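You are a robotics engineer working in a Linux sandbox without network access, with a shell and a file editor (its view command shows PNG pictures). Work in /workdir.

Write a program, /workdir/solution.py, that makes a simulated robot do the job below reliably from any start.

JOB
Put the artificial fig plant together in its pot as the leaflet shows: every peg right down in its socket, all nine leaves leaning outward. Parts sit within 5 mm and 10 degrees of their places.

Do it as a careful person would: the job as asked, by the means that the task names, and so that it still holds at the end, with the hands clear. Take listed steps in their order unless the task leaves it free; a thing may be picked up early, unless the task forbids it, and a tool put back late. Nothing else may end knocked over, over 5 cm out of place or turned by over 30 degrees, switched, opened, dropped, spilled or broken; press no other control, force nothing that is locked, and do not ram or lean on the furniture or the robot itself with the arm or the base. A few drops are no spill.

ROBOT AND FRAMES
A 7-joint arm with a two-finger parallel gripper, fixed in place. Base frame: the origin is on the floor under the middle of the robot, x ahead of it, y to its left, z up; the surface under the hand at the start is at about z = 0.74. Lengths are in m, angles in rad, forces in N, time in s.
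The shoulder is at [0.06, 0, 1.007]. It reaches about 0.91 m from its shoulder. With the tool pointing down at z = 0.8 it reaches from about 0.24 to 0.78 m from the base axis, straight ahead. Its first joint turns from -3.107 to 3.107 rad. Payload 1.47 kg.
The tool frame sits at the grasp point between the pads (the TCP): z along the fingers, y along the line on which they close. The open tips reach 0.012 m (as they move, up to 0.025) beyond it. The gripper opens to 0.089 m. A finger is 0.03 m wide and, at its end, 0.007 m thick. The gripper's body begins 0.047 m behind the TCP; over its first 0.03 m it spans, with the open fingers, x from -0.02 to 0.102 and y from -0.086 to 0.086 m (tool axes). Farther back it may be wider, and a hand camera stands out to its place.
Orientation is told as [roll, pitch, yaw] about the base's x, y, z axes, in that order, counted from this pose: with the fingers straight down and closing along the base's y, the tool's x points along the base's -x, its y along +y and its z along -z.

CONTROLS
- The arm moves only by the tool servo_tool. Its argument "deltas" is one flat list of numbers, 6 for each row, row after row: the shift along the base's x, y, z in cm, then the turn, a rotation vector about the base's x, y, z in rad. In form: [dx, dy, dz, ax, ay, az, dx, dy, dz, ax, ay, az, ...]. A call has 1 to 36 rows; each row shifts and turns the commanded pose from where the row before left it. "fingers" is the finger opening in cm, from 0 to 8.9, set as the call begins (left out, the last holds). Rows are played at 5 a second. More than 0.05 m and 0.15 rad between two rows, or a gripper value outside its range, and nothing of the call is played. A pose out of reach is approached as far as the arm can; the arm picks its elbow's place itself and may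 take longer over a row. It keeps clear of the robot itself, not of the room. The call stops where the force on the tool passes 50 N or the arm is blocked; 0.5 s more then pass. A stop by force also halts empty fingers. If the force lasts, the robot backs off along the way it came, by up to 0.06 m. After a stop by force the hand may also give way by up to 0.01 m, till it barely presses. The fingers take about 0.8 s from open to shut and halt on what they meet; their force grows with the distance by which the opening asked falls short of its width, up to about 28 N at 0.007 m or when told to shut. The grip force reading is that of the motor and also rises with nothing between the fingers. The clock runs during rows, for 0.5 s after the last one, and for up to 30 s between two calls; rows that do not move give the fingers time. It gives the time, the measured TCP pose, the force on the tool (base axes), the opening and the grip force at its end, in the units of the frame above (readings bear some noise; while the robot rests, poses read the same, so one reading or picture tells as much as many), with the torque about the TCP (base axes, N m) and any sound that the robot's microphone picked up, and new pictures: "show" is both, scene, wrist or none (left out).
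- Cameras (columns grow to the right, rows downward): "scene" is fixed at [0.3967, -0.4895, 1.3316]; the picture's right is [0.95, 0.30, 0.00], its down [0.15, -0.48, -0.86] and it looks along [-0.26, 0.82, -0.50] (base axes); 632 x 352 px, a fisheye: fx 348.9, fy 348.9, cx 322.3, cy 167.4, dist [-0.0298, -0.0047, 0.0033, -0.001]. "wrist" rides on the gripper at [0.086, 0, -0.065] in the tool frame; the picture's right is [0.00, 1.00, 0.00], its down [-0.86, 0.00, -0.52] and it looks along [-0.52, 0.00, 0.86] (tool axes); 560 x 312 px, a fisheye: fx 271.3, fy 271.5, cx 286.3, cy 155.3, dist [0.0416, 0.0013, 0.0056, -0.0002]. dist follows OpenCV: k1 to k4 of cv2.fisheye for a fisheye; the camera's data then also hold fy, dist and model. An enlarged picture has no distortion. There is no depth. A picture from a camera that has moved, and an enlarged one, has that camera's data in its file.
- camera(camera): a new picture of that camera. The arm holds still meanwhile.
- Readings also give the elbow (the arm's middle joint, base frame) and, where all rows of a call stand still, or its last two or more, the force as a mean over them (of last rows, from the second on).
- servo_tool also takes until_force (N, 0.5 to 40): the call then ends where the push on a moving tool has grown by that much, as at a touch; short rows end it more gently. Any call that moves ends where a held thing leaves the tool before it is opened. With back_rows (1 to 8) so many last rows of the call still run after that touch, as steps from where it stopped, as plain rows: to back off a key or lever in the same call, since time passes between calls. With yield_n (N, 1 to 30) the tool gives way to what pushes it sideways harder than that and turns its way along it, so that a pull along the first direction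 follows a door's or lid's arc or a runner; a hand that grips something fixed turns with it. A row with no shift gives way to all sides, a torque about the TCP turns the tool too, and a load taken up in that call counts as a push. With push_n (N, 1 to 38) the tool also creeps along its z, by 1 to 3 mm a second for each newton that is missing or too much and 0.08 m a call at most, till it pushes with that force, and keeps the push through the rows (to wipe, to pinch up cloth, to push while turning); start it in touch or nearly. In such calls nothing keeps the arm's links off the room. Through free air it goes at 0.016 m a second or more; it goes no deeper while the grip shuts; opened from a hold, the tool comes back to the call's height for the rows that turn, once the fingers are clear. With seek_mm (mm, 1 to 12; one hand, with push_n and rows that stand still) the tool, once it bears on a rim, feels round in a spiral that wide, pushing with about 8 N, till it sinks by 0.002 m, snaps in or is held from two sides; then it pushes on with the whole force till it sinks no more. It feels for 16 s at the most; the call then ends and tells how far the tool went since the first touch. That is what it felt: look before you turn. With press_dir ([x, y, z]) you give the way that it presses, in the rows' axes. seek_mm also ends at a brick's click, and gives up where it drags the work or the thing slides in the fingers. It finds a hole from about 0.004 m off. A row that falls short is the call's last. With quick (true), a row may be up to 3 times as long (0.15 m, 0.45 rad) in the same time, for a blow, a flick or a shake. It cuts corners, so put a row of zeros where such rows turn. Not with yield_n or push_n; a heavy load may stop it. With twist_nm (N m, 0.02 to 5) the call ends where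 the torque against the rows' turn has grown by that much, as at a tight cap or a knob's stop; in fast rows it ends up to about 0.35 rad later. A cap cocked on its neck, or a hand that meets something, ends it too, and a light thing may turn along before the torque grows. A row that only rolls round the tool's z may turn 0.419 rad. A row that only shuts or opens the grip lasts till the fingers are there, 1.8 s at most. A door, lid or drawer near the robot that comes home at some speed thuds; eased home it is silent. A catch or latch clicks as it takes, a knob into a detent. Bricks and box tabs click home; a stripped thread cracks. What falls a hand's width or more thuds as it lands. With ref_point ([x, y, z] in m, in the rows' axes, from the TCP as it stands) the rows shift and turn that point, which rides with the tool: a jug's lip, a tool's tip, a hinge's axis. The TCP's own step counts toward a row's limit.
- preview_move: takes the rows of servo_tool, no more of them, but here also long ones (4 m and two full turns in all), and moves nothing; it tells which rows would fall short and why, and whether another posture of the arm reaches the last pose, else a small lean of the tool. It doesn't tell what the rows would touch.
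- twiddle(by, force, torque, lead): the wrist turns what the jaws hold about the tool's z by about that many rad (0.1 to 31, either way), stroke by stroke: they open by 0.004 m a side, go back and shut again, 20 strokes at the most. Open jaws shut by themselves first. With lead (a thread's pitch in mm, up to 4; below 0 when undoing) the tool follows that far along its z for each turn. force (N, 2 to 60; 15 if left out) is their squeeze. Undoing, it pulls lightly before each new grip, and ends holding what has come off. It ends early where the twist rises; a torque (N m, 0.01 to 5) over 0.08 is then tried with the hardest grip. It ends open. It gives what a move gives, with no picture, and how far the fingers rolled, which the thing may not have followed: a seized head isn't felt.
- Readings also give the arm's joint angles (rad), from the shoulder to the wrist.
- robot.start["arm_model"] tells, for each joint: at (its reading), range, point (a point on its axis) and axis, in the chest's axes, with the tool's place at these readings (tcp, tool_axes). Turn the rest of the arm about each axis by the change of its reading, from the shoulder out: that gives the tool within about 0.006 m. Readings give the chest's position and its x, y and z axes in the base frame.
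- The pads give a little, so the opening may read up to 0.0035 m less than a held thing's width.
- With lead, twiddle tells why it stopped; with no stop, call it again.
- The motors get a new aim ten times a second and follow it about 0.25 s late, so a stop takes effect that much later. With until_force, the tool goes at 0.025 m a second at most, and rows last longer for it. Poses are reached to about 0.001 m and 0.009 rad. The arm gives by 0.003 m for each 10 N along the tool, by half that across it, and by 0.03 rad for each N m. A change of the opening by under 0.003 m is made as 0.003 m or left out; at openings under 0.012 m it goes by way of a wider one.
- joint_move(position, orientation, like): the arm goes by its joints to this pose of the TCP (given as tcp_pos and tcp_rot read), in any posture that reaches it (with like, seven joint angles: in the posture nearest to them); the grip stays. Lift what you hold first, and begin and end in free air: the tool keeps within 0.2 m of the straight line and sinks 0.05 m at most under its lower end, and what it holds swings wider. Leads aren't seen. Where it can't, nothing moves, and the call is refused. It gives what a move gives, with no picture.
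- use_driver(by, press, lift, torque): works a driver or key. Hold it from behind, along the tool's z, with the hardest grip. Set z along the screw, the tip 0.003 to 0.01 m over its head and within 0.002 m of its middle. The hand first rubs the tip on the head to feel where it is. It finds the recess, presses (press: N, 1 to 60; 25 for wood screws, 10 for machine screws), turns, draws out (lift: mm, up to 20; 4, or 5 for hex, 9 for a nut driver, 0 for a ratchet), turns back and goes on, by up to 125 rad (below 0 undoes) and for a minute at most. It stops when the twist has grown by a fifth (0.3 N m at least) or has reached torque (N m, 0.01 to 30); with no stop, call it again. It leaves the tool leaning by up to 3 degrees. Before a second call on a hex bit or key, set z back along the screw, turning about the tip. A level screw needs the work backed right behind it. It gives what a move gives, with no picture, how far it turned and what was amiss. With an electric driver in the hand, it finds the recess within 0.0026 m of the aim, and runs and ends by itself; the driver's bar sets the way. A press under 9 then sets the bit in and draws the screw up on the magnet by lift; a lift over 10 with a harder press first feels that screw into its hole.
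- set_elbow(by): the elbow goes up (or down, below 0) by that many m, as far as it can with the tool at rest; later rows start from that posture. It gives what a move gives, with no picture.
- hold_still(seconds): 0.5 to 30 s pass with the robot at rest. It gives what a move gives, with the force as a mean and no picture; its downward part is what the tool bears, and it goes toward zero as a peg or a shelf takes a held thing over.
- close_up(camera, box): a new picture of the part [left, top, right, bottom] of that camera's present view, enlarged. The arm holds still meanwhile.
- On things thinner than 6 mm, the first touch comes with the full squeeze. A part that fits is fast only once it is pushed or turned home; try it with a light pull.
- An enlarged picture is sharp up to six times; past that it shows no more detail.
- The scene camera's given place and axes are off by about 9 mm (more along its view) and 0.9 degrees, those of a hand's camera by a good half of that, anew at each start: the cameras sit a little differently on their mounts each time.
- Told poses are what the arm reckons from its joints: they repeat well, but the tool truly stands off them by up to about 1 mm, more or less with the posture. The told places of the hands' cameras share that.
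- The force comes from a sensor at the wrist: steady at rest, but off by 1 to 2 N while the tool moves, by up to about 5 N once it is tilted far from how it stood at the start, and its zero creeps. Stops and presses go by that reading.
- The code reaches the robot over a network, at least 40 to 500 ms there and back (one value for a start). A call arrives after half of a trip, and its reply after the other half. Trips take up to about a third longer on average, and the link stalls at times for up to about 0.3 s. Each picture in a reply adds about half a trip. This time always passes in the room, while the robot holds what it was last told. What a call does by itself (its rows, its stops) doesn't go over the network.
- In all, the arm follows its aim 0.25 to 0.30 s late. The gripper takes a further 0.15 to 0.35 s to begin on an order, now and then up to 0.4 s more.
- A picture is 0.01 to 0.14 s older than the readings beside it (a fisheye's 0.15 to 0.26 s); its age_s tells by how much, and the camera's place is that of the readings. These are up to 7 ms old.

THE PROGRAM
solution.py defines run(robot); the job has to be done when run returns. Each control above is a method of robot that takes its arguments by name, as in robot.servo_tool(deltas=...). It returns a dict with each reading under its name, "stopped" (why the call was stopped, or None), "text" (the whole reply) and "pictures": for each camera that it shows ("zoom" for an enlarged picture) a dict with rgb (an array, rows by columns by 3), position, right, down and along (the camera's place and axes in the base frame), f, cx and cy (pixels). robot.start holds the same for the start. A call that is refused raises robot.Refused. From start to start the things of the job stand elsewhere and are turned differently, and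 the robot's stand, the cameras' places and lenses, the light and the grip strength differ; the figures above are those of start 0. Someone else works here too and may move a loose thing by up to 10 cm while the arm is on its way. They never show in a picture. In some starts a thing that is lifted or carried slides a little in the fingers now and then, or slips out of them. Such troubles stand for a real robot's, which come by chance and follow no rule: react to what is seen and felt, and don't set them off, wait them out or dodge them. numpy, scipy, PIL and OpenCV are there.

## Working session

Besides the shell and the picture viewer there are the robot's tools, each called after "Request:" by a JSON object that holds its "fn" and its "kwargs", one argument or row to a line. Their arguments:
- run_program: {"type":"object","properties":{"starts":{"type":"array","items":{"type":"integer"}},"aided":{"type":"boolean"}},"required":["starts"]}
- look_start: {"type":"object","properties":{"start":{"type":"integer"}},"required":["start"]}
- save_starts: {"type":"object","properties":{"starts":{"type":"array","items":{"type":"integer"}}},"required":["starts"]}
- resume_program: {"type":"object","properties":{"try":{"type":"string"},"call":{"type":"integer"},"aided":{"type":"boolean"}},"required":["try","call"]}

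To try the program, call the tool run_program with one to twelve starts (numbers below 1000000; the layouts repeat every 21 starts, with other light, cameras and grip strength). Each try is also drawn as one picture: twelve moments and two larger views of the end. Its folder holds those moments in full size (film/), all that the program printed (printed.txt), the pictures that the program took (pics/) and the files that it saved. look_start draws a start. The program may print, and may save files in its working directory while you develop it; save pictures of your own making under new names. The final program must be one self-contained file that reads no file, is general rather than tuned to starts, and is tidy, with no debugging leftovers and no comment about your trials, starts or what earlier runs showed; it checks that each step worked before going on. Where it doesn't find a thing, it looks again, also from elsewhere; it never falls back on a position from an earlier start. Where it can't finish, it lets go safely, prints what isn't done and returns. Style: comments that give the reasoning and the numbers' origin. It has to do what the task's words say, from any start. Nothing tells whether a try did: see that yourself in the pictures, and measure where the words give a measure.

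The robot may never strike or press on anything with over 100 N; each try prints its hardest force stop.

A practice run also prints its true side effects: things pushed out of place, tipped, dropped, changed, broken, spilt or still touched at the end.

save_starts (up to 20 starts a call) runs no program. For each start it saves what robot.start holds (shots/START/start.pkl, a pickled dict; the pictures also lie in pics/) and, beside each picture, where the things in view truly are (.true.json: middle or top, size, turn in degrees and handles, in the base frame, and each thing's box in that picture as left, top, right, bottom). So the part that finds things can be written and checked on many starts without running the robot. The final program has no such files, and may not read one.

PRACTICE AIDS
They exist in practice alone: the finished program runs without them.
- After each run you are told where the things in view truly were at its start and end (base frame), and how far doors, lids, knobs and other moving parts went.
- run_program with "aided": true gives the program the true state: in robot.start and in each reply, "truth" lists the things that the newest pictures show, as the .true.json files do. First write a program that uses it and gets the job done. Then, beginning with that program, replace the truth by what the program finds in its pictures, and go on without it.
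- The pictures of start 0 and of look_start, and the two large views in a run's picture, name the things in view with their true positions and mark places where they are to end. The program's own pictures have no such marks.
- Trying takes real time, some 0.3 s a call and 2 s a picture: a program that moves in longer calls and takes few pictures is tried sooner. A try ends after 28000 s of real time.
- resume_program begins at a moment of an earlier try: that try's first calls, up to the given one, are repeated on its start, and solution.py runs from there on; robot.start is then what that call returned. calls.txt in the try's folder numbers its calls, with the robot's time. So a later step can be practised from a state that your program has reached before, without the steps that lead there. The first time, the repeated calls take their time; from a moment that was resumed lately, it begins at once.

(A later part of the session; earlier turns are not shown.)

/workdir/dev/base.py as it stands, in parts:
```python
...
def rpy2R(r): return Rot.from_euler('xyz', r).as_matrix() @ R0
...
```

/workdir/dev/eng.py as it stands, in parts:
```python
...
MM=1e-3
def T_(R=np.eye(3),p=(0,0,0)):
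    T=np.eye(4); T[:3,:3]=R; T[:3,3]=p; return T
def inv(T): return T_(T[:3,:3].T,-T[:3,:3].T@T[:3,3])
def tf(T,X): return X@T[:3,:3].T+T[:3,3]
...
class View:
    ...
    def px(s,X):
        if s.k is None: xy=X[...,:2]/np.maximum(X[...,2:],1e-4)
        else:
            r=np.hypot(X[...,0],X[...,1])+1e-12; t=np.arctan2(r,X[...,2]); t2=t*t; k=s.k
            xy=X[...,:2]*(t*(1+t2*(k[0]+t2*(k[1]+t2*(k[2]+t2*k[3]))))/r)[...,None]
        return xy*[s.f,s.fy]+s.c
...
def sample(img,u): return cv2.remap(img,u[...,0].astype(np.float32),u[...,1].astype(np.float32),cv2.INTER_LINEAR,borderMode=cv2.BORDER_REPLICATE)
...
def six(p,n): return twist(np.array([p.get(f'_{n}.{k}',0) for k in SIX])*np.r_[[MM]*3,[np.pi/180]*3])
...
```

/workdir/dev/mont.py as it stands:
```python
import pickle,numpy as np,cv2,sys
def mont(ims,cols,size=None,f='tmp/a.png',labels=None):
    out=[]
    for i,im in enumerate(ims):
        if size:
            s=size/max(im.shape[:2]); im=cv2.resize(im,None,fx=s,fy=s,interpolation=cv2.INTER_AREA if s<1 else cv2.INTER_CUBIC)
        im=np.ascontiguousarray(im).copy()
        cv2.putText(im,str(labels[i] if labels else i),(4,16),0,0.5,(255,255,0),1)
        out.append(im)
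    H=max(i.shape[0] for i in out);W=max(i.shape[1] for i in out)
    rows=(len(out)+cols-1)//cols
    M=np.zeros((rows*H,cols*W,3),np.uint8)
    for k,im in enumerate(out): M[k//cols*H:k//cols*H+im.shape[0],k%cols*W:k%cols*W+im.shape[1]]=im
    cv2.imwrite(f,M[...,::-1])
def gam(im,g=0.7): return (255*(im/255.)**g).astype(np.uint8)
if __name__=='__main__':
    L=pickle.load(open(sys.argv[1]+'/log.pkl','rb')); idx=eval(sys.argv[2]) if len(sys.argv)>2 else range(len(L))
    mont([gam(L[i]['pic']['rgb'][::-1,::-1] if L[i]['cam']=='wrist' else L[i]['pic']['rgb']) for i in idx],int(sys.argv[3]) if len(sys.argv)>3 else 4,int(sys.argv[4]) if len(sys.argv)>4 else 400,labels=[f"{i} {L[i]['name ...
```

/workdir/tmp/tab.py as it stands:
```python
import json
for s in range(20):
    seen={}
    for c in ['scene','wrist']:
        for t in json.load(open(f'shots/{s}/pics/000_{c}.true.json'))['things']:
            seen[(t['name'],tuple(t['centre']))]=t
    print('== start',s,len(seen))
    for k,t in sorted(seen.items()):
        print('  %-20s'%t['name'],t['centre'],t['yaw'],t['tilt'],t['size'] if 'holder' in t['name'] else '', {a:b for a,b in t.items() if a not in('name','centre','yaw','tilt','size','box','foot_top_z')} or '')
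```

```bash
cd /workdir; python3 tmp/tab.py | head -120; python3 dev/mont.py runs/007_start0 "range(0,17)" 4 400
```

```text
== start 0 16
  gravel bed           [0.31, -0.133, 0.748] 79.0 0  
  large plastic leaf   [0.541, 0.312, 0.757] 175.0 31  
  large plastic leaf   [0.588, 0.196, 0.747] -172.0 39  
  large plastic leaf   [0.626, 0.038, 0.744] 125.0 41  
  long trunk piece     [0.354, 0.009, 0.782] -137.0 0  
  medium plastic leaf  [0.509, -0.441, 0.8] 1.0 4  
  medium plastic leaf  [0.548, -0.247, 0.744] -15.0 52  
  medium plastic leaf  [0.591, -0.553, 0.744] 87.0 52  
  medium trunk piece   [0.42, 0.269, 0.782] -133.0 0  
  plastic bud          [0.348, -0.54, 0.784] -89.0 0  
  short trunk piece    [0.386, 0.406, 0.774] 125.0 0  
  small plastic leaf   [0.338, -0.224, 0.744] 15.0 61  
  small plastic leaf   [0.372, -0.411, 0.797] 1.0 3  
  small plastic leaf   [0.413, -0.538, 0.747] -70.0 64  
  stem holder          [0.425, 0.205, 0.753] -90.0 0 [0.24, 0.18, 0.026] 
  white plant pot      [0.506, -0.116, 0.784] 167.0 0  
== start 1 16
  gravel bed           [0.309, -0.127, 0.748] -119.0 0  
  large plastic leaf   [0.527, 0.243, 0.797] 0.0 4  
  large plastic leaf   [0.602, 0.092, 0.744] 68.0 41  
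  large plastic leaf   [0.608, 0.386, 0.744] -26.0 41  
  long trunk piece     [0.361, 0.007, 0.782] -101.0 0  
  medium plastic leaf  [0.551, -0.506, 0.8] 0.0 4  
  medium plastic leaf  [0.551, -0.426, 0.8] 0.0 4  
  medium plastic leaf  [0.551, -0.346, 0.8] 0.0 4  
  medium trunk piece   [0.274, 0.224, 0.777] 17.0 0  
  plastic bud          [0.388, -0.522, 0.784] -90.0 0  
  short trunk piece    [0.375, 0.238, 0.778] 153.0 0  
  small plastic leaf   [0.293, -0.345, 0.744] 45.0 61  
  small plastic leaf   [0.391, -0.471, 0.759] -4.0 62  
  small plastic leaf   [0.394, -0.254, 0.744] -24.0 61  
  stem holder          [0.422, 0.243, 0.753] -90.0 0 [0.24, 0.18, 0.026] 
  white plant pot      [0.496, -0.13, 0.784] -95.0 0  
== start 2 16
  gravel bed           [0.37, -0.151, 0.748] -68.0 0  
  large plastic leaf   [0.638, 0.269, 0.797] -18.0 4  
  large plastic leaf   [0.686, 0.078, 0.744] -155.0 41  
  large plastic leaf   [0.706, 0.366, 0.747] -18.0 43  
  long trunk piece     [0.326, 0.362, 0.782] 170.0 0  
  medium plastic leaf  [0.601, -0.4, 0.8] -2.0 4  
  medium plastic leaf  [0.604, -0.294, 0.757] -113.0 40  
  medium plastic leaf  [0.638, -0.521, 0.747] -12.0 54  
  medium trunk piece   [0.462, 0.099, 0.777] 128.0 0  
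  plastic bud          [0.435, -0.491, 0.784] -92.0 0  
  short trunk piece    [0.533, 0.419, 0.778] 157.0 0  
  small plastic leaf   [0.33, -0.331, 0.744] 95.0 61  
  small plastic leaf   [0.455, -0.396, 0.758] -169.0 52  
  small plastic leaf   [0.509, -0.259, 0.747] 26.0 64  
  stem holder          [0.511, -0.397, 0.753] -92.0 0 [0.24, 0.18, 0.026] 
  white plant pot      [0.557, -0.1, 0.784] -37.0 0  
== start 3 16
  gravel bed           [0.239, 0.335, 0.748] 108.0 0  
  large plastic leaf   [0.065, 0.743, 0.744] -132.0 44  
  large plastic leaf   [0.195, 0.697, 0.797] 45.0 4  
  large plastic leaf   [0.449, 0.658, 0.744] 69.0 41  
  long trunk piece     [0.123, 0.415, 0.782] -168.0 0  
  medium plastic leaf  [0.53, 0.406, 0.747] 57.0 54  
  medium plastic leaf  [0.584, 0.319, 0.8] 56.0 4  
  medium plastic leaf  [0.749, 0.129, 0.744] 21.0 52  
  medium trunk piece   [0.264, 0.497, 0.756] 89.0 65  
  plastic bud          [0.572, 0.131, 0.784] -34.0 0  
  short trunk piece    [0.299, 0.444, 0.764] 129.0 65  
  small plastic leaf   [0.345, 0.215, 0.744] 141.0 61  
  small plastic leaf   [0.523, 0.247, 0.749] -15.0 61  
  small plastic leaf   [0.612, 0.186, 0.747] -22.0 64  
  stem holder          [0.533, 0.245, 0.753] -34.0 0 [0.24, 0.18, 0.026] 
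  white plant pot      [0.383, 0.42, 0.784] -128.0 0  
== start 4 16
  gravel bed           [0.553, -0.032, 0.748] 91.0 0  
  large plastic leaf   [0.575, 0.547, 0.744] 144.0 41  
  large plastic leaf   [0.582, 0.354, 0.797] 2.0 4  
  large plastic leaf   [0.585, 0.266, 0.797] 2.0 4  
  long trunk piece     [0.37, 0.052, 0.782] -136.0 0  
  medium plastic leaf  [0.545, -0.362, 0.8] -6.0 4  
  medium plastic leaf  [0.554, -0.283, 0.8] -6.0 4  
  medium plastic leaf  [0.615, -0.138, 0.744] -160.0 54  
  medium trunk piece   [0.754, 0.403, 0.777] 169.0 0  
  plastic bud          [0.381, -0.36, 0.784] -96.0 0  
  short trunk piece    [0.337, 0.61, 0.764] 130.0 65  
  small plastic leaf   [0.415, -0.299, 0.797] -6.0 3  
  small plastic leaf   [0.472, -0.09, 0.744] 6.0 61  
  small plastic leaf   [0.527, -0.21, 0.759] 9.0 63  
  stem holder          [0.464, -0.273, 0.753] -96.0 0 [0.24, 0.18, 0.026] 
  white plant pot      [0.545, 0.135, 0.784] 37.0 0  
== start 5 16
  gravel bed           [0.305, 0.322, 0.748] 8.0 0  
  large plastic leaf   [0.13, 0.812, 0.797] 45.0 4  
  large plastic leaf   [0.192, 0.75, 0.797] 45.0 4  
  large plastic leaf   [0.347, 0.561, 0.744] 157.0 41  
  long trunk piece     [-0.054, 0.586, 0.782] 112.0 0  
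  medium plastic leaf  [0.604, 0.337, 0.8] 42.0 4  
  medium plastic leaf  [0.657, 0.277, 0.8] 42.0 4  
  medium plastic leaf  [0.71, 0.217, 0.8] 42.0 4  
  medium trunk piece   [0.059, 0.438, 0.777] 97.0 0  
  plastic bud          [0.599, 0.097, 0.784] -48.0 0  
  short trunk piece    [0.014, 0.73, 0.778] -27.0 0  
  small plastic leaf   [0.443, 0.26, 0.747] -7.0 65  
  small plastic leaf   [0.485, 0.115, 0.745] -20.0 63  
  small plastic leaf   [0.629, 0.18, 0.749] -53.0 61  
  stem holder          [0.59, 0.217, 0.753] -48.0 0 [0.24, 0.18, 0.026] 
  white plant pot      [0.445, 0.41, 0.784] -30.0 0  
== start 6 16
  gravel bed           [0.407, -0.06, 0.748] 157.0 0  
  large plastic leaf   [0.581, 0.255, 0.797] 0.0 4  
  large plastic leaf   [0.657, 0.121, 0.744] -78.0 41  
  large plastic leaf   [0.728, 0.412, 0.744] -5.0 41  
  long trunk piece     [0.388, 0.425, 0.782] -109.0 0  
  medium plastic leaf  [0.585, -0.468, 0.753] 156.0 44  
  medium plastic leaf  [0.586, -0.335, 0.754] 148.0 50  
  medium plastic leaf  [0.612, -0.249, 0.752] -76.0 61  
  medium trunk piece   [0.456, 0.23, 0.782] 71.0 0  
  plastic bud          [0.457, -0.434, 0.784] -94.0 0  
  short trunk piece    [0.393, 0.064, 0.774] 93.0 0  
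  small plastic leaf   [0.31, -0.31, 0.744] 114.0 61  
  small plastic leaf   [0.383, -0.24, 0.744] 15.0 61  
  small plastic leaf   [0.488, -0.371, 0.797] -4.0 3  
  stem holder          [0.475, 0.255, 0.753] -90.0 0 [0.24, 0.18, 0.026] 
  white plant pot      [0.55, -0.061, 0.784] -92.0 0  
== start 7 16Traceback (most recent call last):
  File "/workdir/tmp/tab.py", line 9, in <module>
    print('  %-20s'%t['name'],t['centre'],t['yaw'],t['tilt'],t['size'] if 'holder' in t['name'] else '', {a:b for a,b in t.items() if a not in('name','centre','yaw','tilt','size','box','foot_top_z')} or '')
    ~~~~~^^^^^^^^^^^^^^^^^^^^^^^^^^^^^^^^^^^^^^^^^^^^^^^^^^^^^^^^^^^^^^^^^^^^^^^^^^^^^^^^^^^^^^^^^^^^^^^^^^^^^^^^^^^^^^^^^^^^^^^^^^^^^^^^^^^^^^^^^^^^^^^^^^^^^^^^^^^^^^^^^^^^^^^^^^^^^^^^^^^^^^^^^^^^^^^^^^^^^
BrokenPipeError: [Errno 32] Broken pipe
```

View /workdir/start0/pics/000_scene.png

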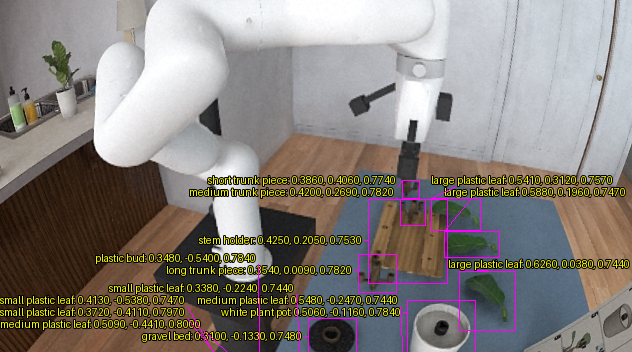

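View /workdir/tmp/a.png

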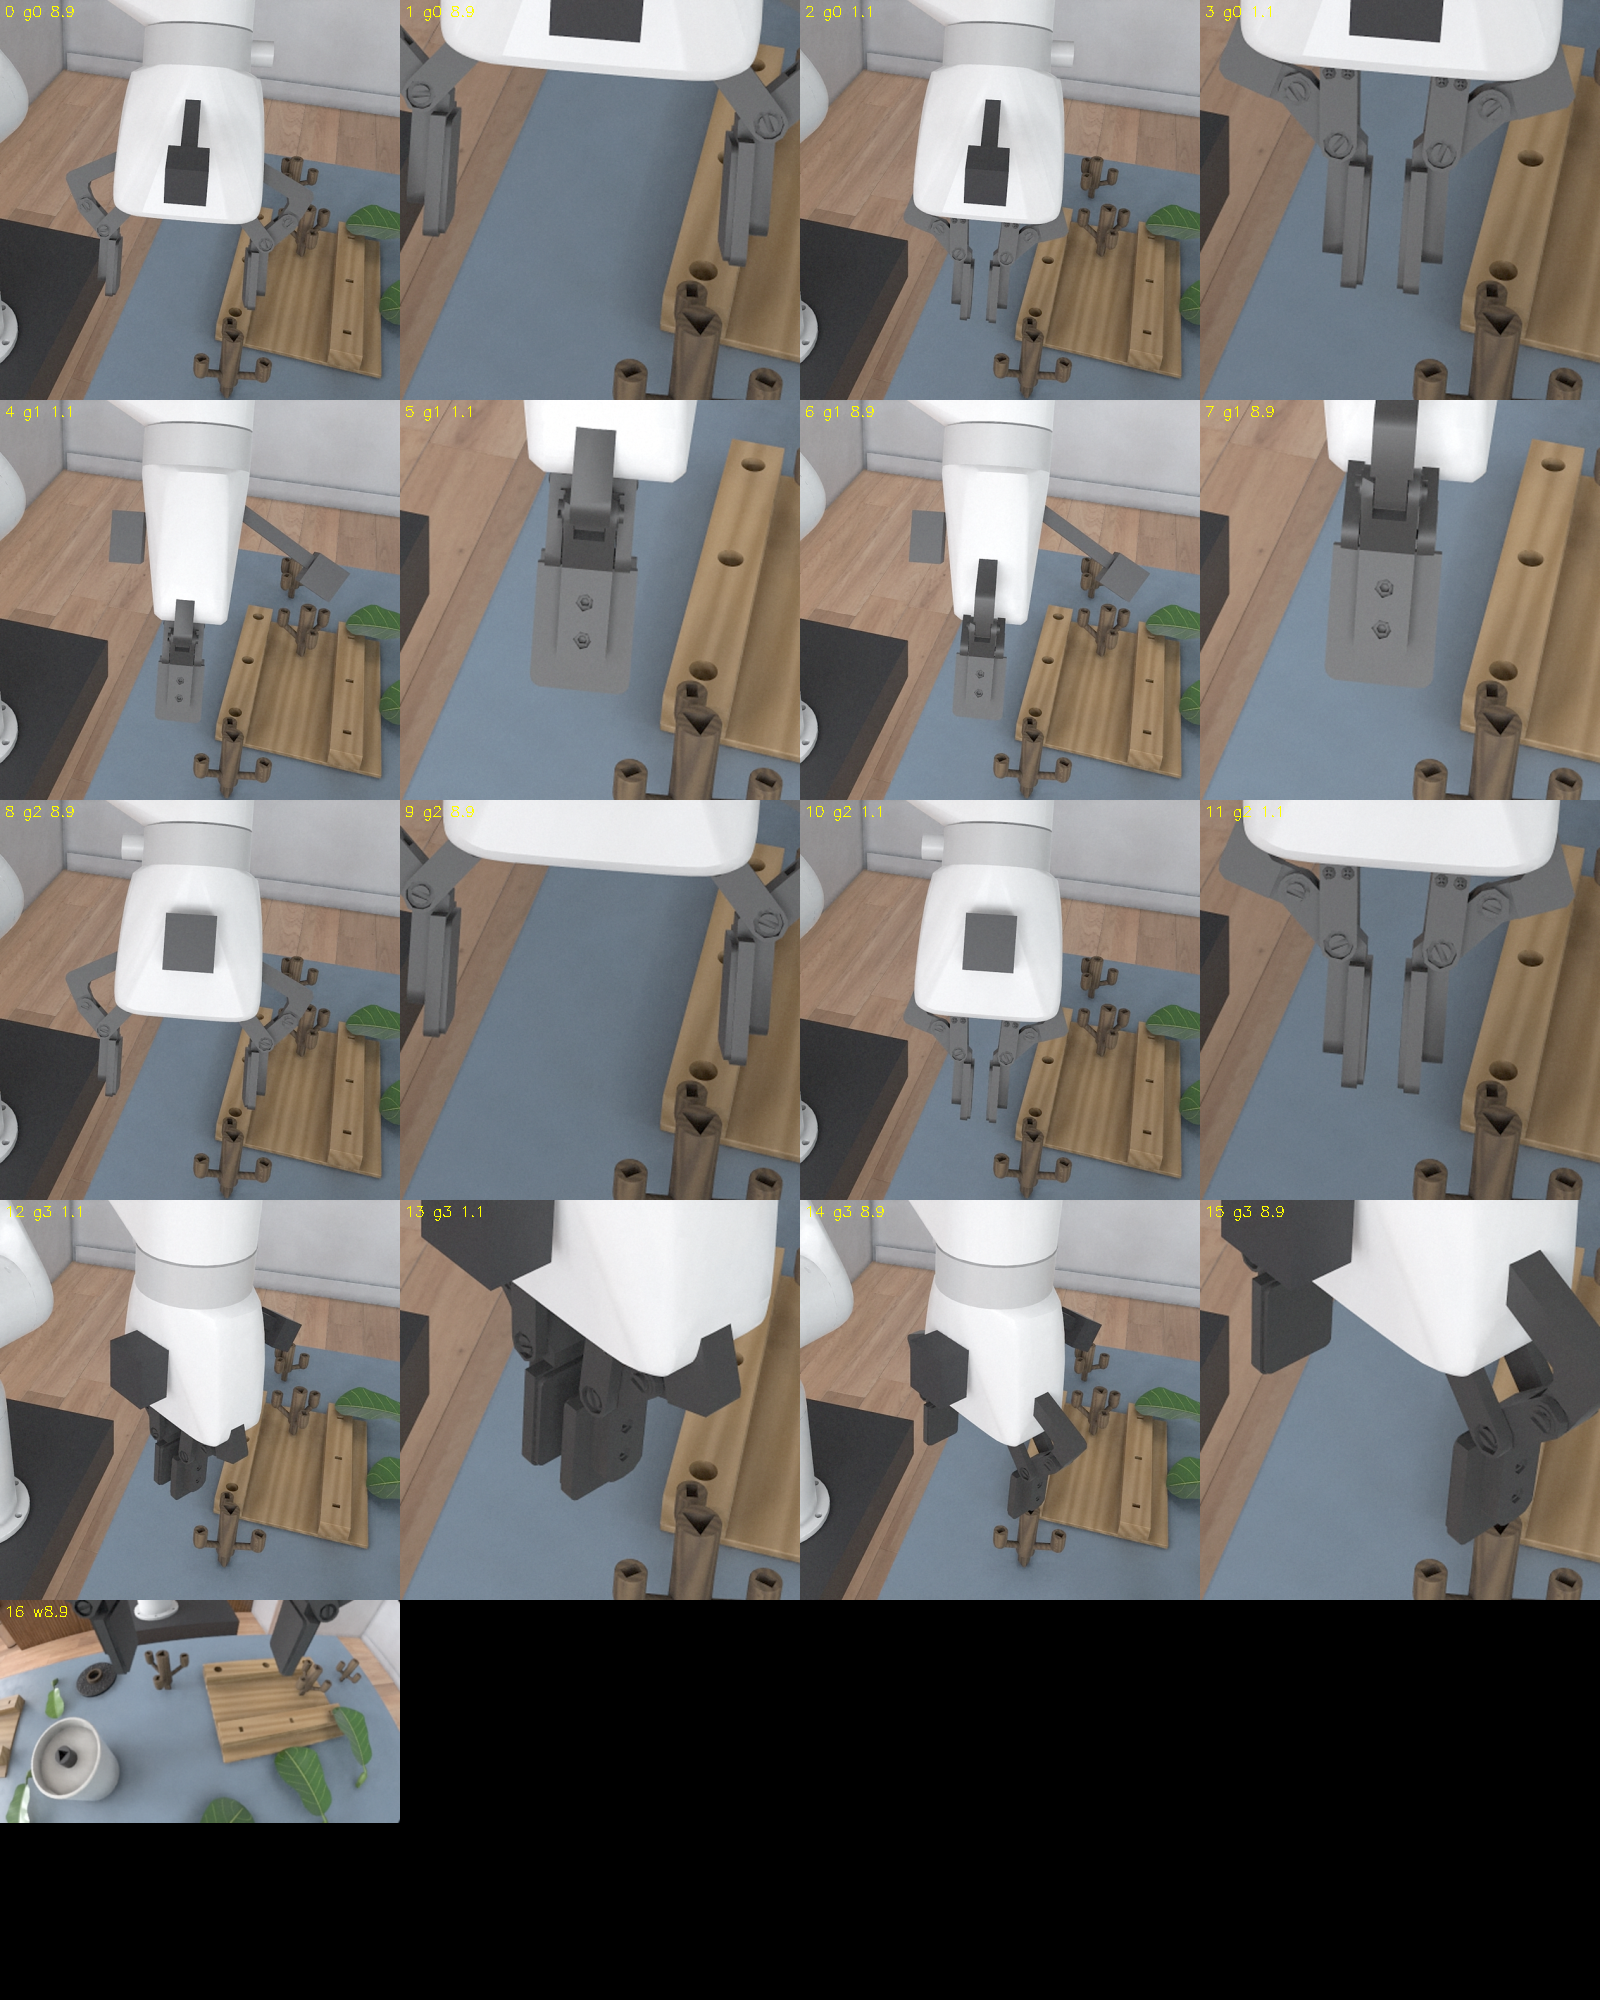

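```bash
cd /workdir; python3 -c "
import pickle,numpy as np
for r in ('007_start0','008_start0','008_start12'):
    L=pickle.load(open(f'runs/{r}/log.pkl','rb'))
    print(r)
    for i,l in enumerate(L): print(i,l['name'],l['cam'],l['box'] and np.round(l['box']).tolist(),l['st']['tcp_pos'],l['st']['tcp_rot'],l['st']['width']) if r[:3]=='007' or 'holder' in l['name'] else None
"
```

```text
007_start0
0 g0 8.9 scene [266.0, 103.0, 451.0, 287.0] [0.3302, -0.1203, 0.9997] [0.001, 0.503, 1.747] 0.0888
1 g0 8.9 scene [320.0, 202.0, 390.0, 271.0] [0.3302, -0.1203, 0.9997] [0.001, 0.503, 1.747] 0.0888
2 g0 1.1 scene [266.0, 103.0, 451.0, 287.0] [0.3302, -0.1203, 0.9997] [0.001, 0.503, 1.747] 0.0108
3 g0 1.1 scene [320.0, 202.0, 390.0, 271.0] [0.3302, -0.1203, 0.9997] [0.001, 0.503, 1.747] 0.0108
4 g1 1.1 scene [266.0, 103.0, 451.0, 287.0] [0.3299, -0.12, 0.9996] [0.502, 0.0, -2.965] 0.0108
5 g1 1.1 scene [320.0, 202.0, 390.0, 271.0] [0.3299, -0.12, 0.9996] [0.502, 0.0, -2.965] 0.0108
6 g1 8.9 scene [266.0, 103.0, 451.0, 287.0] [0.3299, -0.12, 0.9996] [0.502, 0.0, -2.965] 0.0888
7 g1 8.9 scene [320.0, 202.0, 390.0, 271.0] [0.3299, -0.12, 0.9996] [0.502, 0.0, -2.965] 0.0888
8 g2 8.9 scene [266.0, 103.0, 451.0, 287.0] [0.3302, -0.1201, 0.9997] [0.002, -0.503, -1.391] 0.0888
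9 g2 8.9 scene [320.0, 202.0, 390.0, 271.0] [0.3302, -0.1201, 0.9997] [0.002, -0.503, -1.391] 0.0888
10 g2 1.1 scene [266.0, 103.0, 451.0, 287.0] [0.3302, -0.1201, 0.9997] [0.002, -0.503, -1.391] 0.0108
11 g2 1.1 scene [320.0, 202.0, 390.0, 271.0] [0.3302, -0.1201, 0.9997] [0.002, -0.503, -1.391] 0.0108
12 g3 1.1 scene [260.0, 105.0, 456.0, 301.0] [0.3301, -0.1206, 0.9999] [-0.001, -0.002, -2.178] 0.0108
13 g3 1.1 scene [320.0, 202.0, 390.0, 271.0] [0.3301, -0.1206, 0.9999] [-0.001, -0.002, -2.178] 0.0108
14 g3 8.9 scene [260.0, 105.0, 456.0, 301.0] [0.3301, -0.1206, 0.9999] [-0.001, -0.002, -2.178] 0.0888
15 g3 8.9 scene [320.0, 202.0, 390.0, 271.0] [0.3301, -0.1206, 0.9999] [-0.001, -0.002, -2.178] 0.0888
16 w8.9 wrist None [0.4998, 0.0503, 0.9504] [-0.005, -0.002, 2.974] 0.0888
17 w8.9 wrist [80, 190, 200, 310] [0.4998, 0.0503, 0.9504] [-0.005, -0.002, 2.974] 0.0888
18 w8.9 wrist [360, 190, 480, 310] [0.4998, 0.0503, 0.9504] [-0.005, -0.002, 2.974] 0.0888
19 w6 wrist None [0.4998, 0.0503, 0.9504] [-0.005, -0.002, 2.974] 0.0599
20 w4 wrist None [0.4998, 0.0503, 0.9504] [-0.005, -0.002, 2.974] 0.04
21 w4 wrist [206, 152, 366, 312] [0.4998, 0.0503, 0.9504] [-0.005, -0.002, 2.974] 0.04
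22 w3 wrist None [0.4998, 0.0503, 0.9504] [-0.005, -0.002, 2.974] 0.03
23 w3 wrist [206, 152, 366, 312] [0.4998, 0.0503, 0.9504] [-0.005, -0.002, 2.974] 0.03
24 w2 wrist None [0.4998, 0.0503, 0.9504] [-0.005, -0.002, 2.974] 0.02
25 w2 wrist [206, 152, 366, 312] [0.4998, 0.0503, 0.9504] [-0.005, -0.002, 2.974] 0.02
26 w1.5 wrist None [0.4998, 0.0503, 0.9504] [-0.005, -0.002, 2.974] 0.0149
27 w1.5 wrist [206, 152, 366, 312] [0.4998, 0.0503, 0.9504] [-0.005, -0.002, 2.974] 0.0149
28 w1.1 wrist None [0.4998, 0.0503, 0.9504] [-0.005, -0.002, 2.974] 0.0108
29 w1.1 wrist [206, 152, 366, 312] [0.4998, 0.0503, 0.9504] [-0.005, -0.002, 2.974] 0.0108
30 w0 wrist None [0.4998, 0.0503, 0.9504] [-0.005, -0.002, 2.974] 0.0
31 w0 wrist [206, 152, 366, 312] [0.4998, 0.0503, 0.9504] [-0.005, -0.002, 2.974] 0.0
008_start0
29 holder wrist [173.0, 16.0, 399.0, 242.0] [0.491, 0.2051, 1.0137] [0.003, 0.009, 3.142] 0.0888
30 holder wrist [173.0, 14.0, 399.0, 240.0] [0.4765, 0.064, 0.9751] [-0.002, -0.348, 1.927] 0.0888
31 holder wrist [174.0, 16.0, 400.0, 242.0] [0.4512, 0.3531, 0.9754] [-0.003, -0.34, -1.747] 0.0888
34 holder2 wrist [172.0, 14.0, 399.0, 241.0] [0.4793, -0.4655, 1.0139] [0.003, 0.007, 2.791] 0.0888
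35 holder2 wrist [174.0, 15.0, 400.0, 241.0] [0.495, -0.3132, 0.9764] [-0.005, -0.34, -2.1] 0.0888
008_start12
```

```bash
cd /workdir; python3 tmp/f5.py "(5,-5,0,0,0,0)" | tail -3
```

```text
008_start0 [[-0.0005, -0.8558, -0.5173, 0.0859], [1.0, -0.0004, -0.0003, -0.0], [0.0001, -0.5173, 0.8558, -0.065]] [0.00063 0.00089 0.00028] 0.001
008_start12 [[-0.0003, -0.856, -0.5171, 0.0863], [1.0, -0.0003, -0.0001, -0.0], [-0.0001, -0.5171, 0.856, -0.065]] [0.00062 0.00074 0.00027] 0.0008
006_start1 [[-0.0009, -0.856, -0.5169, 0.0863], [1.0, -0.0007, -0.0006, -0.0001], [0.0002, -0.5169, 0.856, -0.0649]] [0.00075 0.00077 0.00033] 0.0011
```

View /workdir/tmp/a.png

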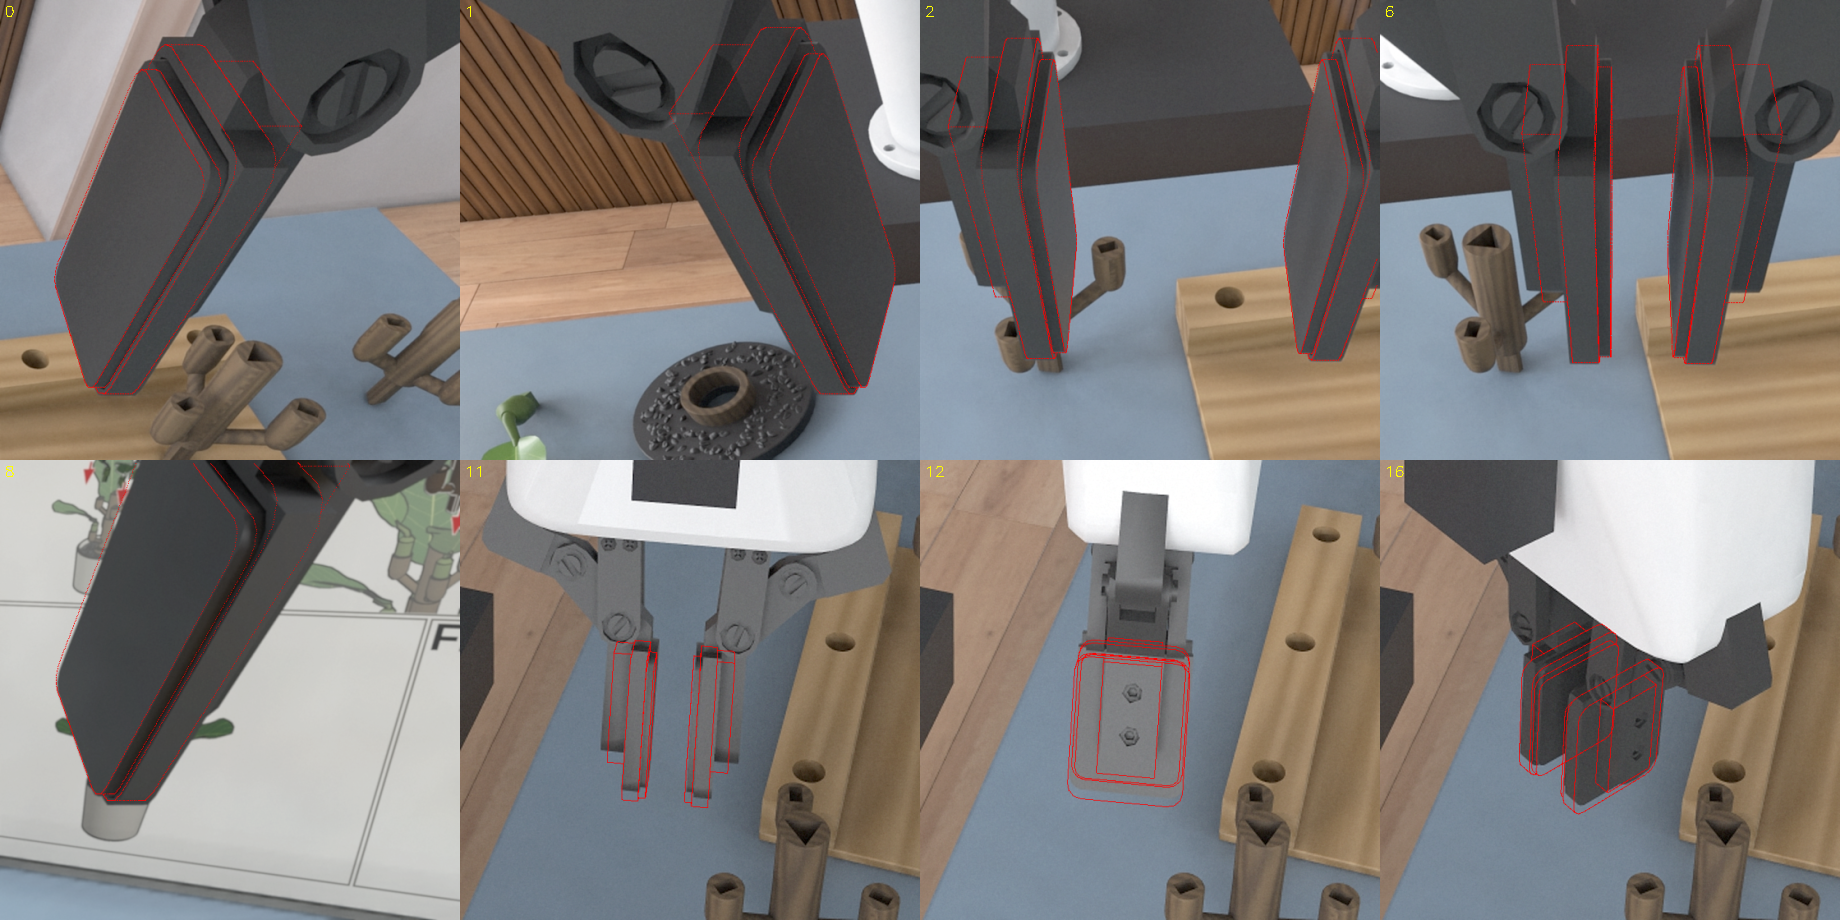

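```bash
cd /workdir; cat >> tmp/f5.py <<'E'
pickle.dump(p,open('tmp/p5.pkl','wb'))
E
python3 tmp/f5.py "(5,-3,0,0,0,0)" go | tail -3
```

```text
L 4 n 15141 med 0.422 inl 0.74
L 3 n 15195 med 0.393 inl 0.77
{'pw': 14.67, 'pz0': -38.35, 'pz1': -0.99, 'pr': 2.78, 'y0': 0.03, 'y1': 2.05, 'w': 15.94, 'z0': -38.55, 'z1': 0.37, 'r': 3.94, 'y2': 7.02, 'rw': 7.86, 'y3': 13.04, 'rz': -9.0} [ 3.14  1.7  -1.19  0.42  0.04 -0.45] [ 0.02 -0.05  0.   -0.01 -0.08  0.08]
```

View /workdir/tmp/a.png

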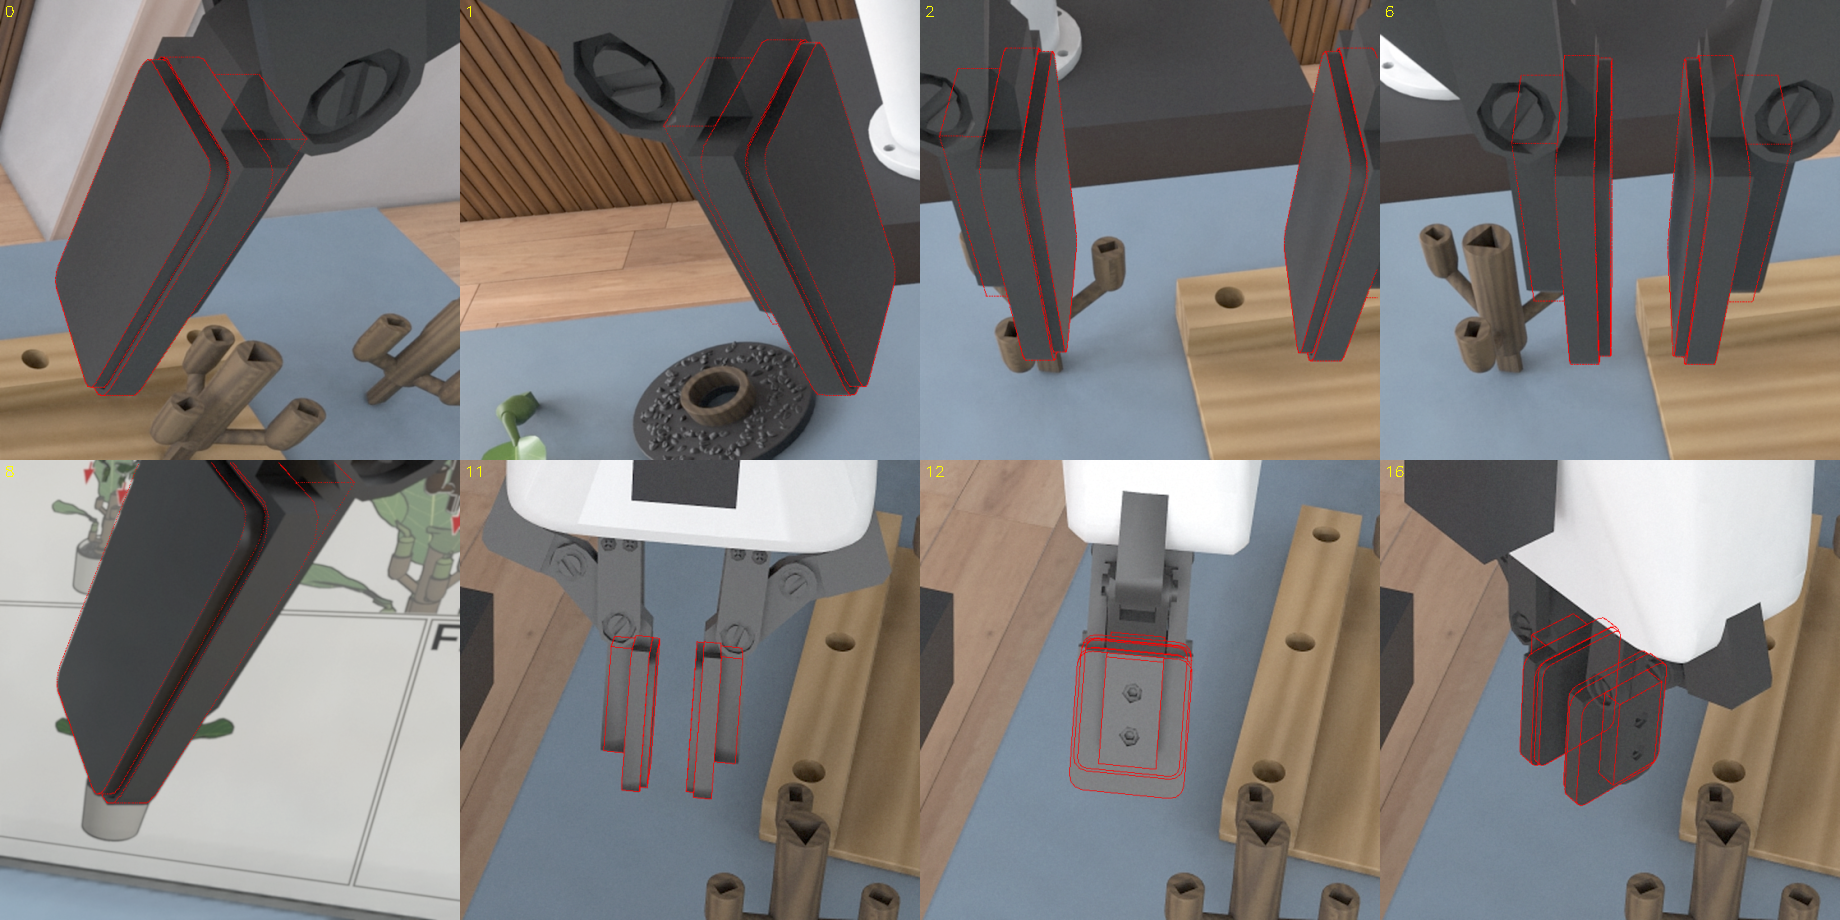

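```bash
cd /workdir; cat > tmp/g1.py <<'E'
import sys,pickle; sys.path.insert(0,'dev')
from models import *; from mont import *
p=pickle.load(open('tmp/p5.pkl','rb')); A=pickle.load(open('runs/007_start0/log.pkl','rb'))
ims=[]
for i,ax in ((4,0),(2,1),(0,1)):
    l=A[i]; V=View(l['pic']); C=inv(V.told@six(p,'sc'))@T_(rpy2R(l['st']['tcp_rot']),l['st']['tcp_pos'])
    z=1.6; im=cv2.resize(gam(V.rgb),None,fx=z,fy=z,interpolation=cv2.INTER_CUBIC)
    P=lambda a,b:tuple(np.round((V.px(tf(C,np.array([[a,0,b] if ax==0 else [0,a,b]])*MM))[0]+0.5)*z-0.5).astype(int))
    for a in range(-100,121,20):
        cv2.line(im,P(a,40),P(a,-220),(255,0,0),1); cv2.putText(im,str(a),P(a,50),0,0.4,(255,255,0))
    for b in range(-220,41,20):
        cv2.line(im,P(-100,b),P(120,b),(255,0,0),1); cv2.putText(im,str(b),P(-100,b),0,0.4,(255,255,0))
    ims.append(im)
mont(ims,2)
E
python3 tmp/g1.py
```

```text
(no output)
```

View /workdir/tmp/a.png

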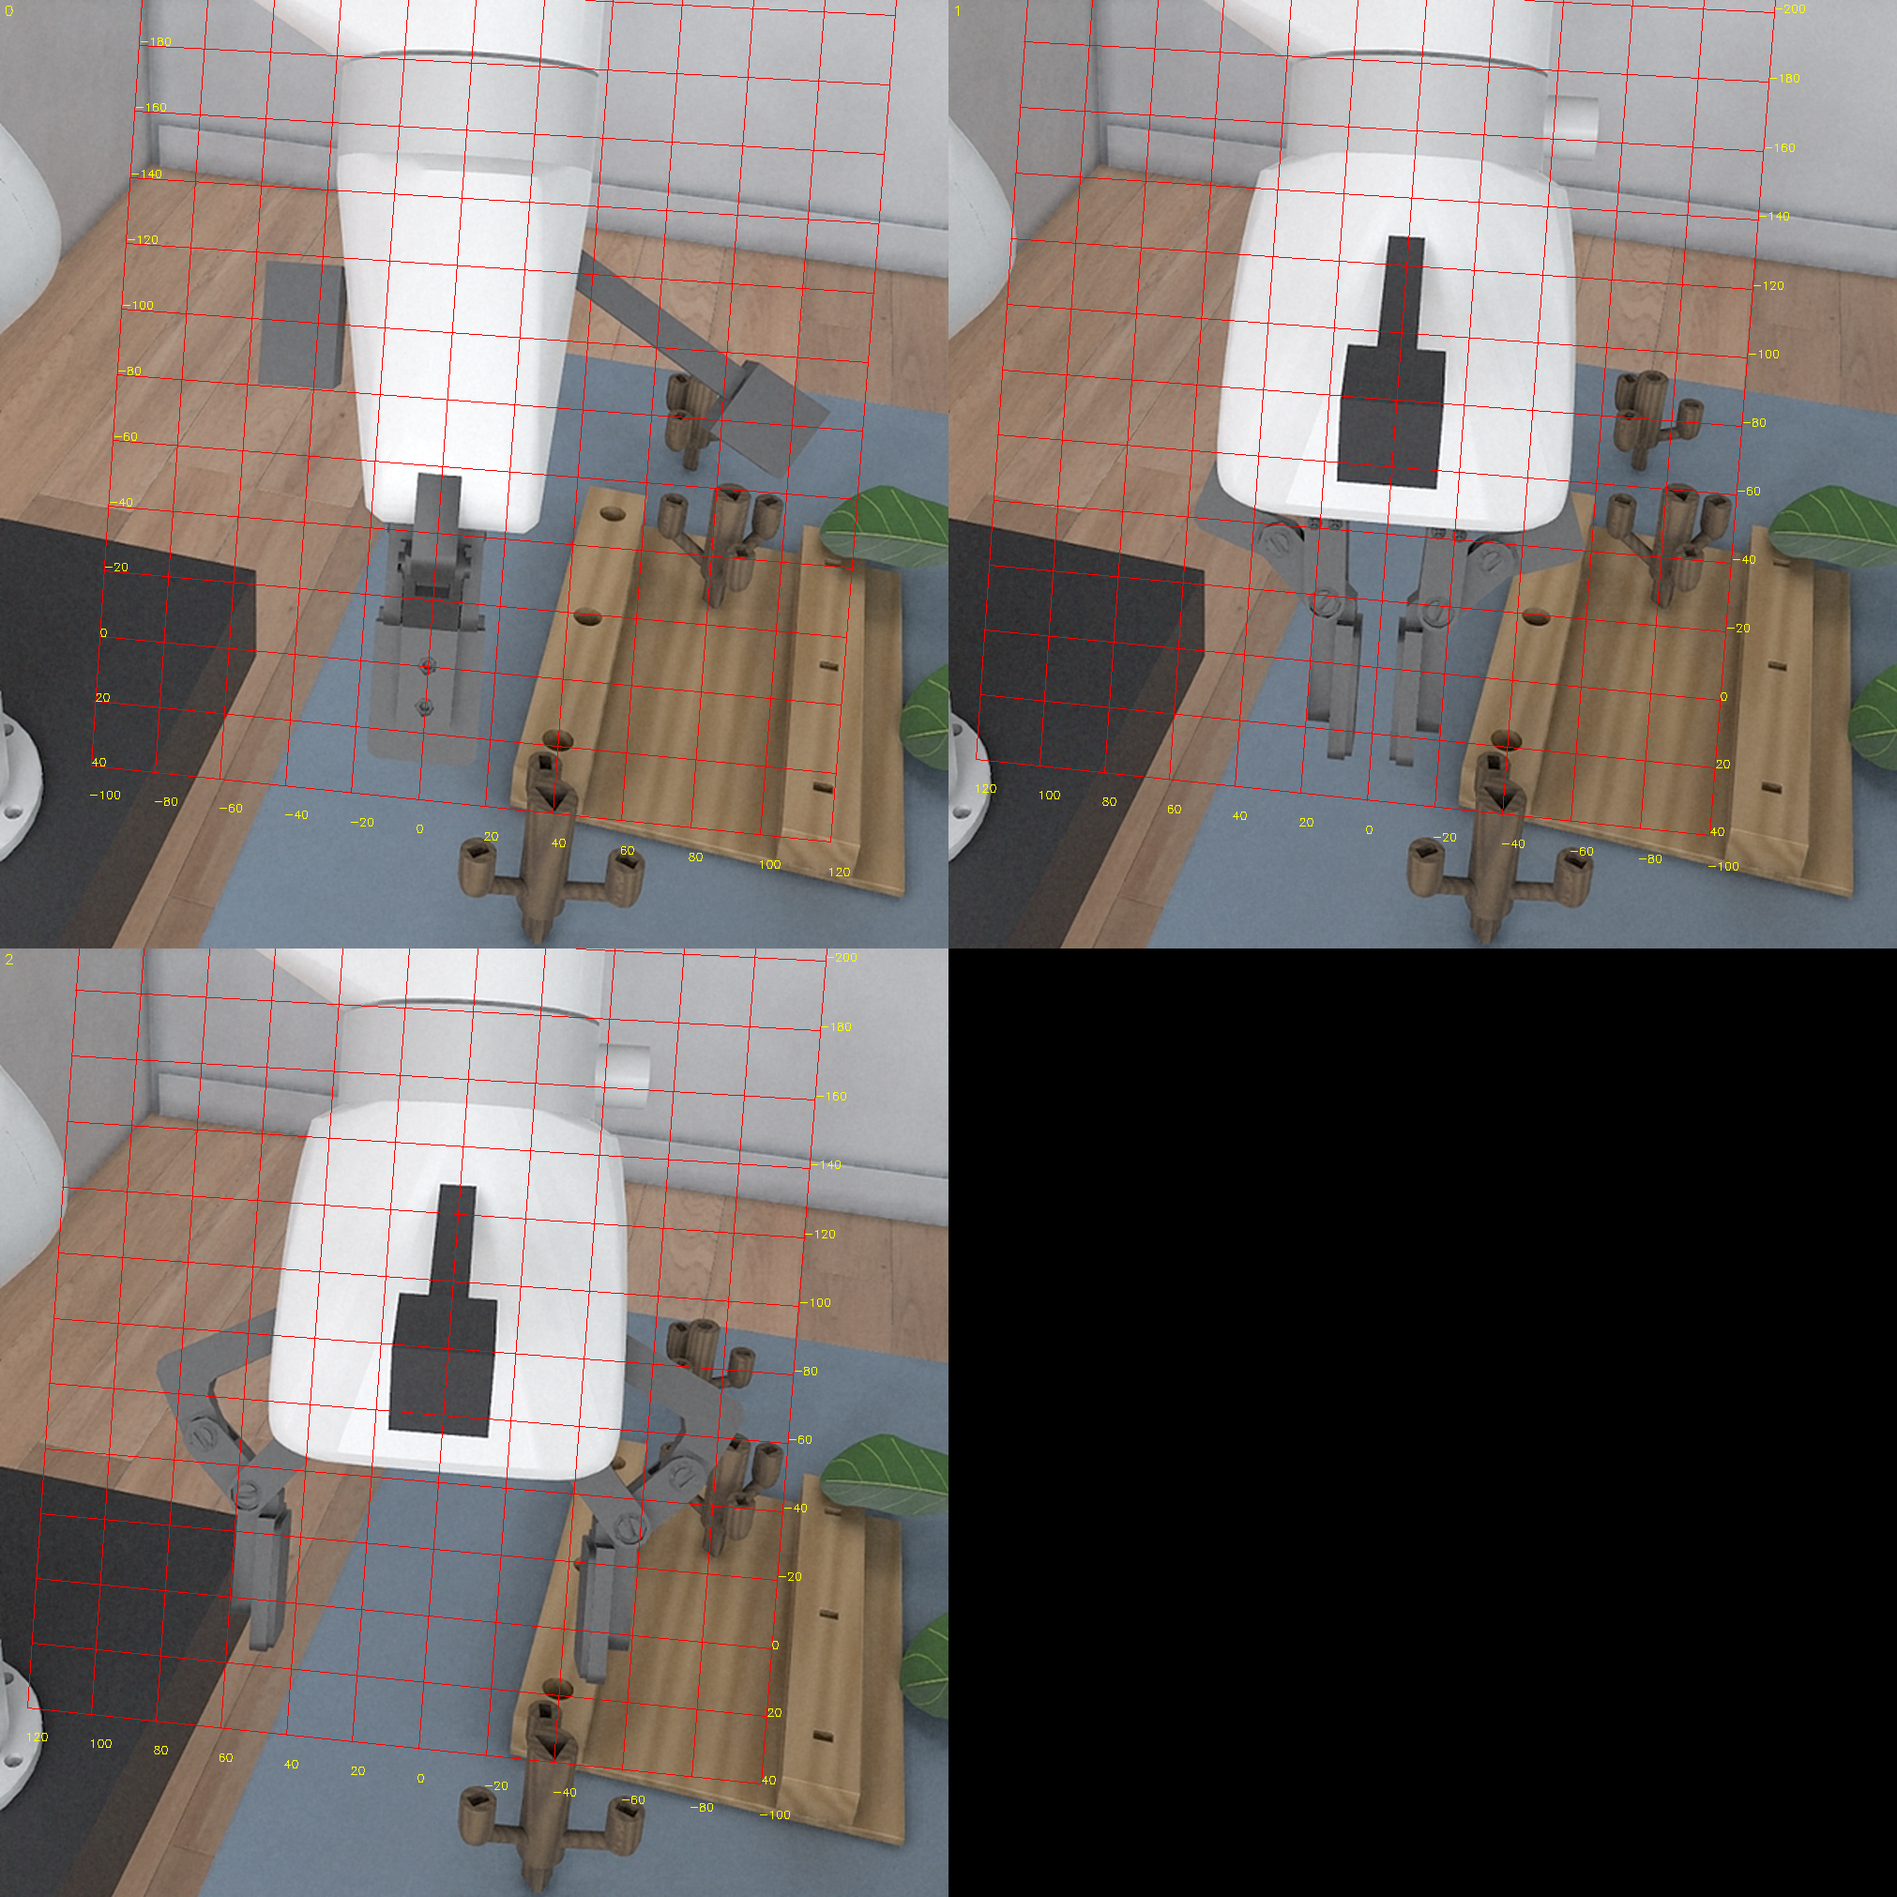

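```bash
cd /workdir; cat > tmp/f6.py <<'E'
import sys,pickle,json; sys.path.insert(0,'dev')
from models import *; from mont import *
P2=pickle.load(open('tmp/p2.pkl','rb')); A=pickle.load(open('runs/008_start0/log.pkl','rb'))
idx=[29,30,31,34,35]; V=[View(A[i]['pic']) for i in idx]
for t in A[29]['truth']+A[34]['truth']:
    if t['name'] in('stem holder',) or 'leaflet' in t['name'] or 'table' in t['name']: print(t)
ims=[]
for v,c in zip(V,[(0.425,0.205)]*3+[(0.419,-0.443)]*2):
    C=inv(v.told@six(P2,'he0')); s=0.5
    g=np.mgrid[0:560,0:560].transpose(1,2,0)
    X=np.stack([c[0]+(280-g[...,0])*s*MM,c[1]+(280-g[...,1])*s*MM,np.full(g.shape[:2],0.766)],-1)
    ims.append(gam(sample(v.rgb,v.px(tf(C,X)))))
    for k in range(0,560,40): ims[-1][k,::4]=255; ims[-1][::4,k]=255
mont([ims[0],ims[1],ims[3],ims[4]],2)
E
python3 tmp/f6.py
```

```text
{'name': 'stem holder', 'centre': [0.425, 0.205, 0.753], 'size': [0.24, 0.18, 0.026], 'yaw': -90.0, 'tilt': 0, 'foot_top_z': [0.74, 0.766]}
{'name': 'stem holder', 'centre': [0.419, -0.443, 0.753], 'size': [0.24, 0.18, 0.026], 'yaw': -89.0, 'tilt': 0, 'foot_top_z': [0.74, 0.766]}
```

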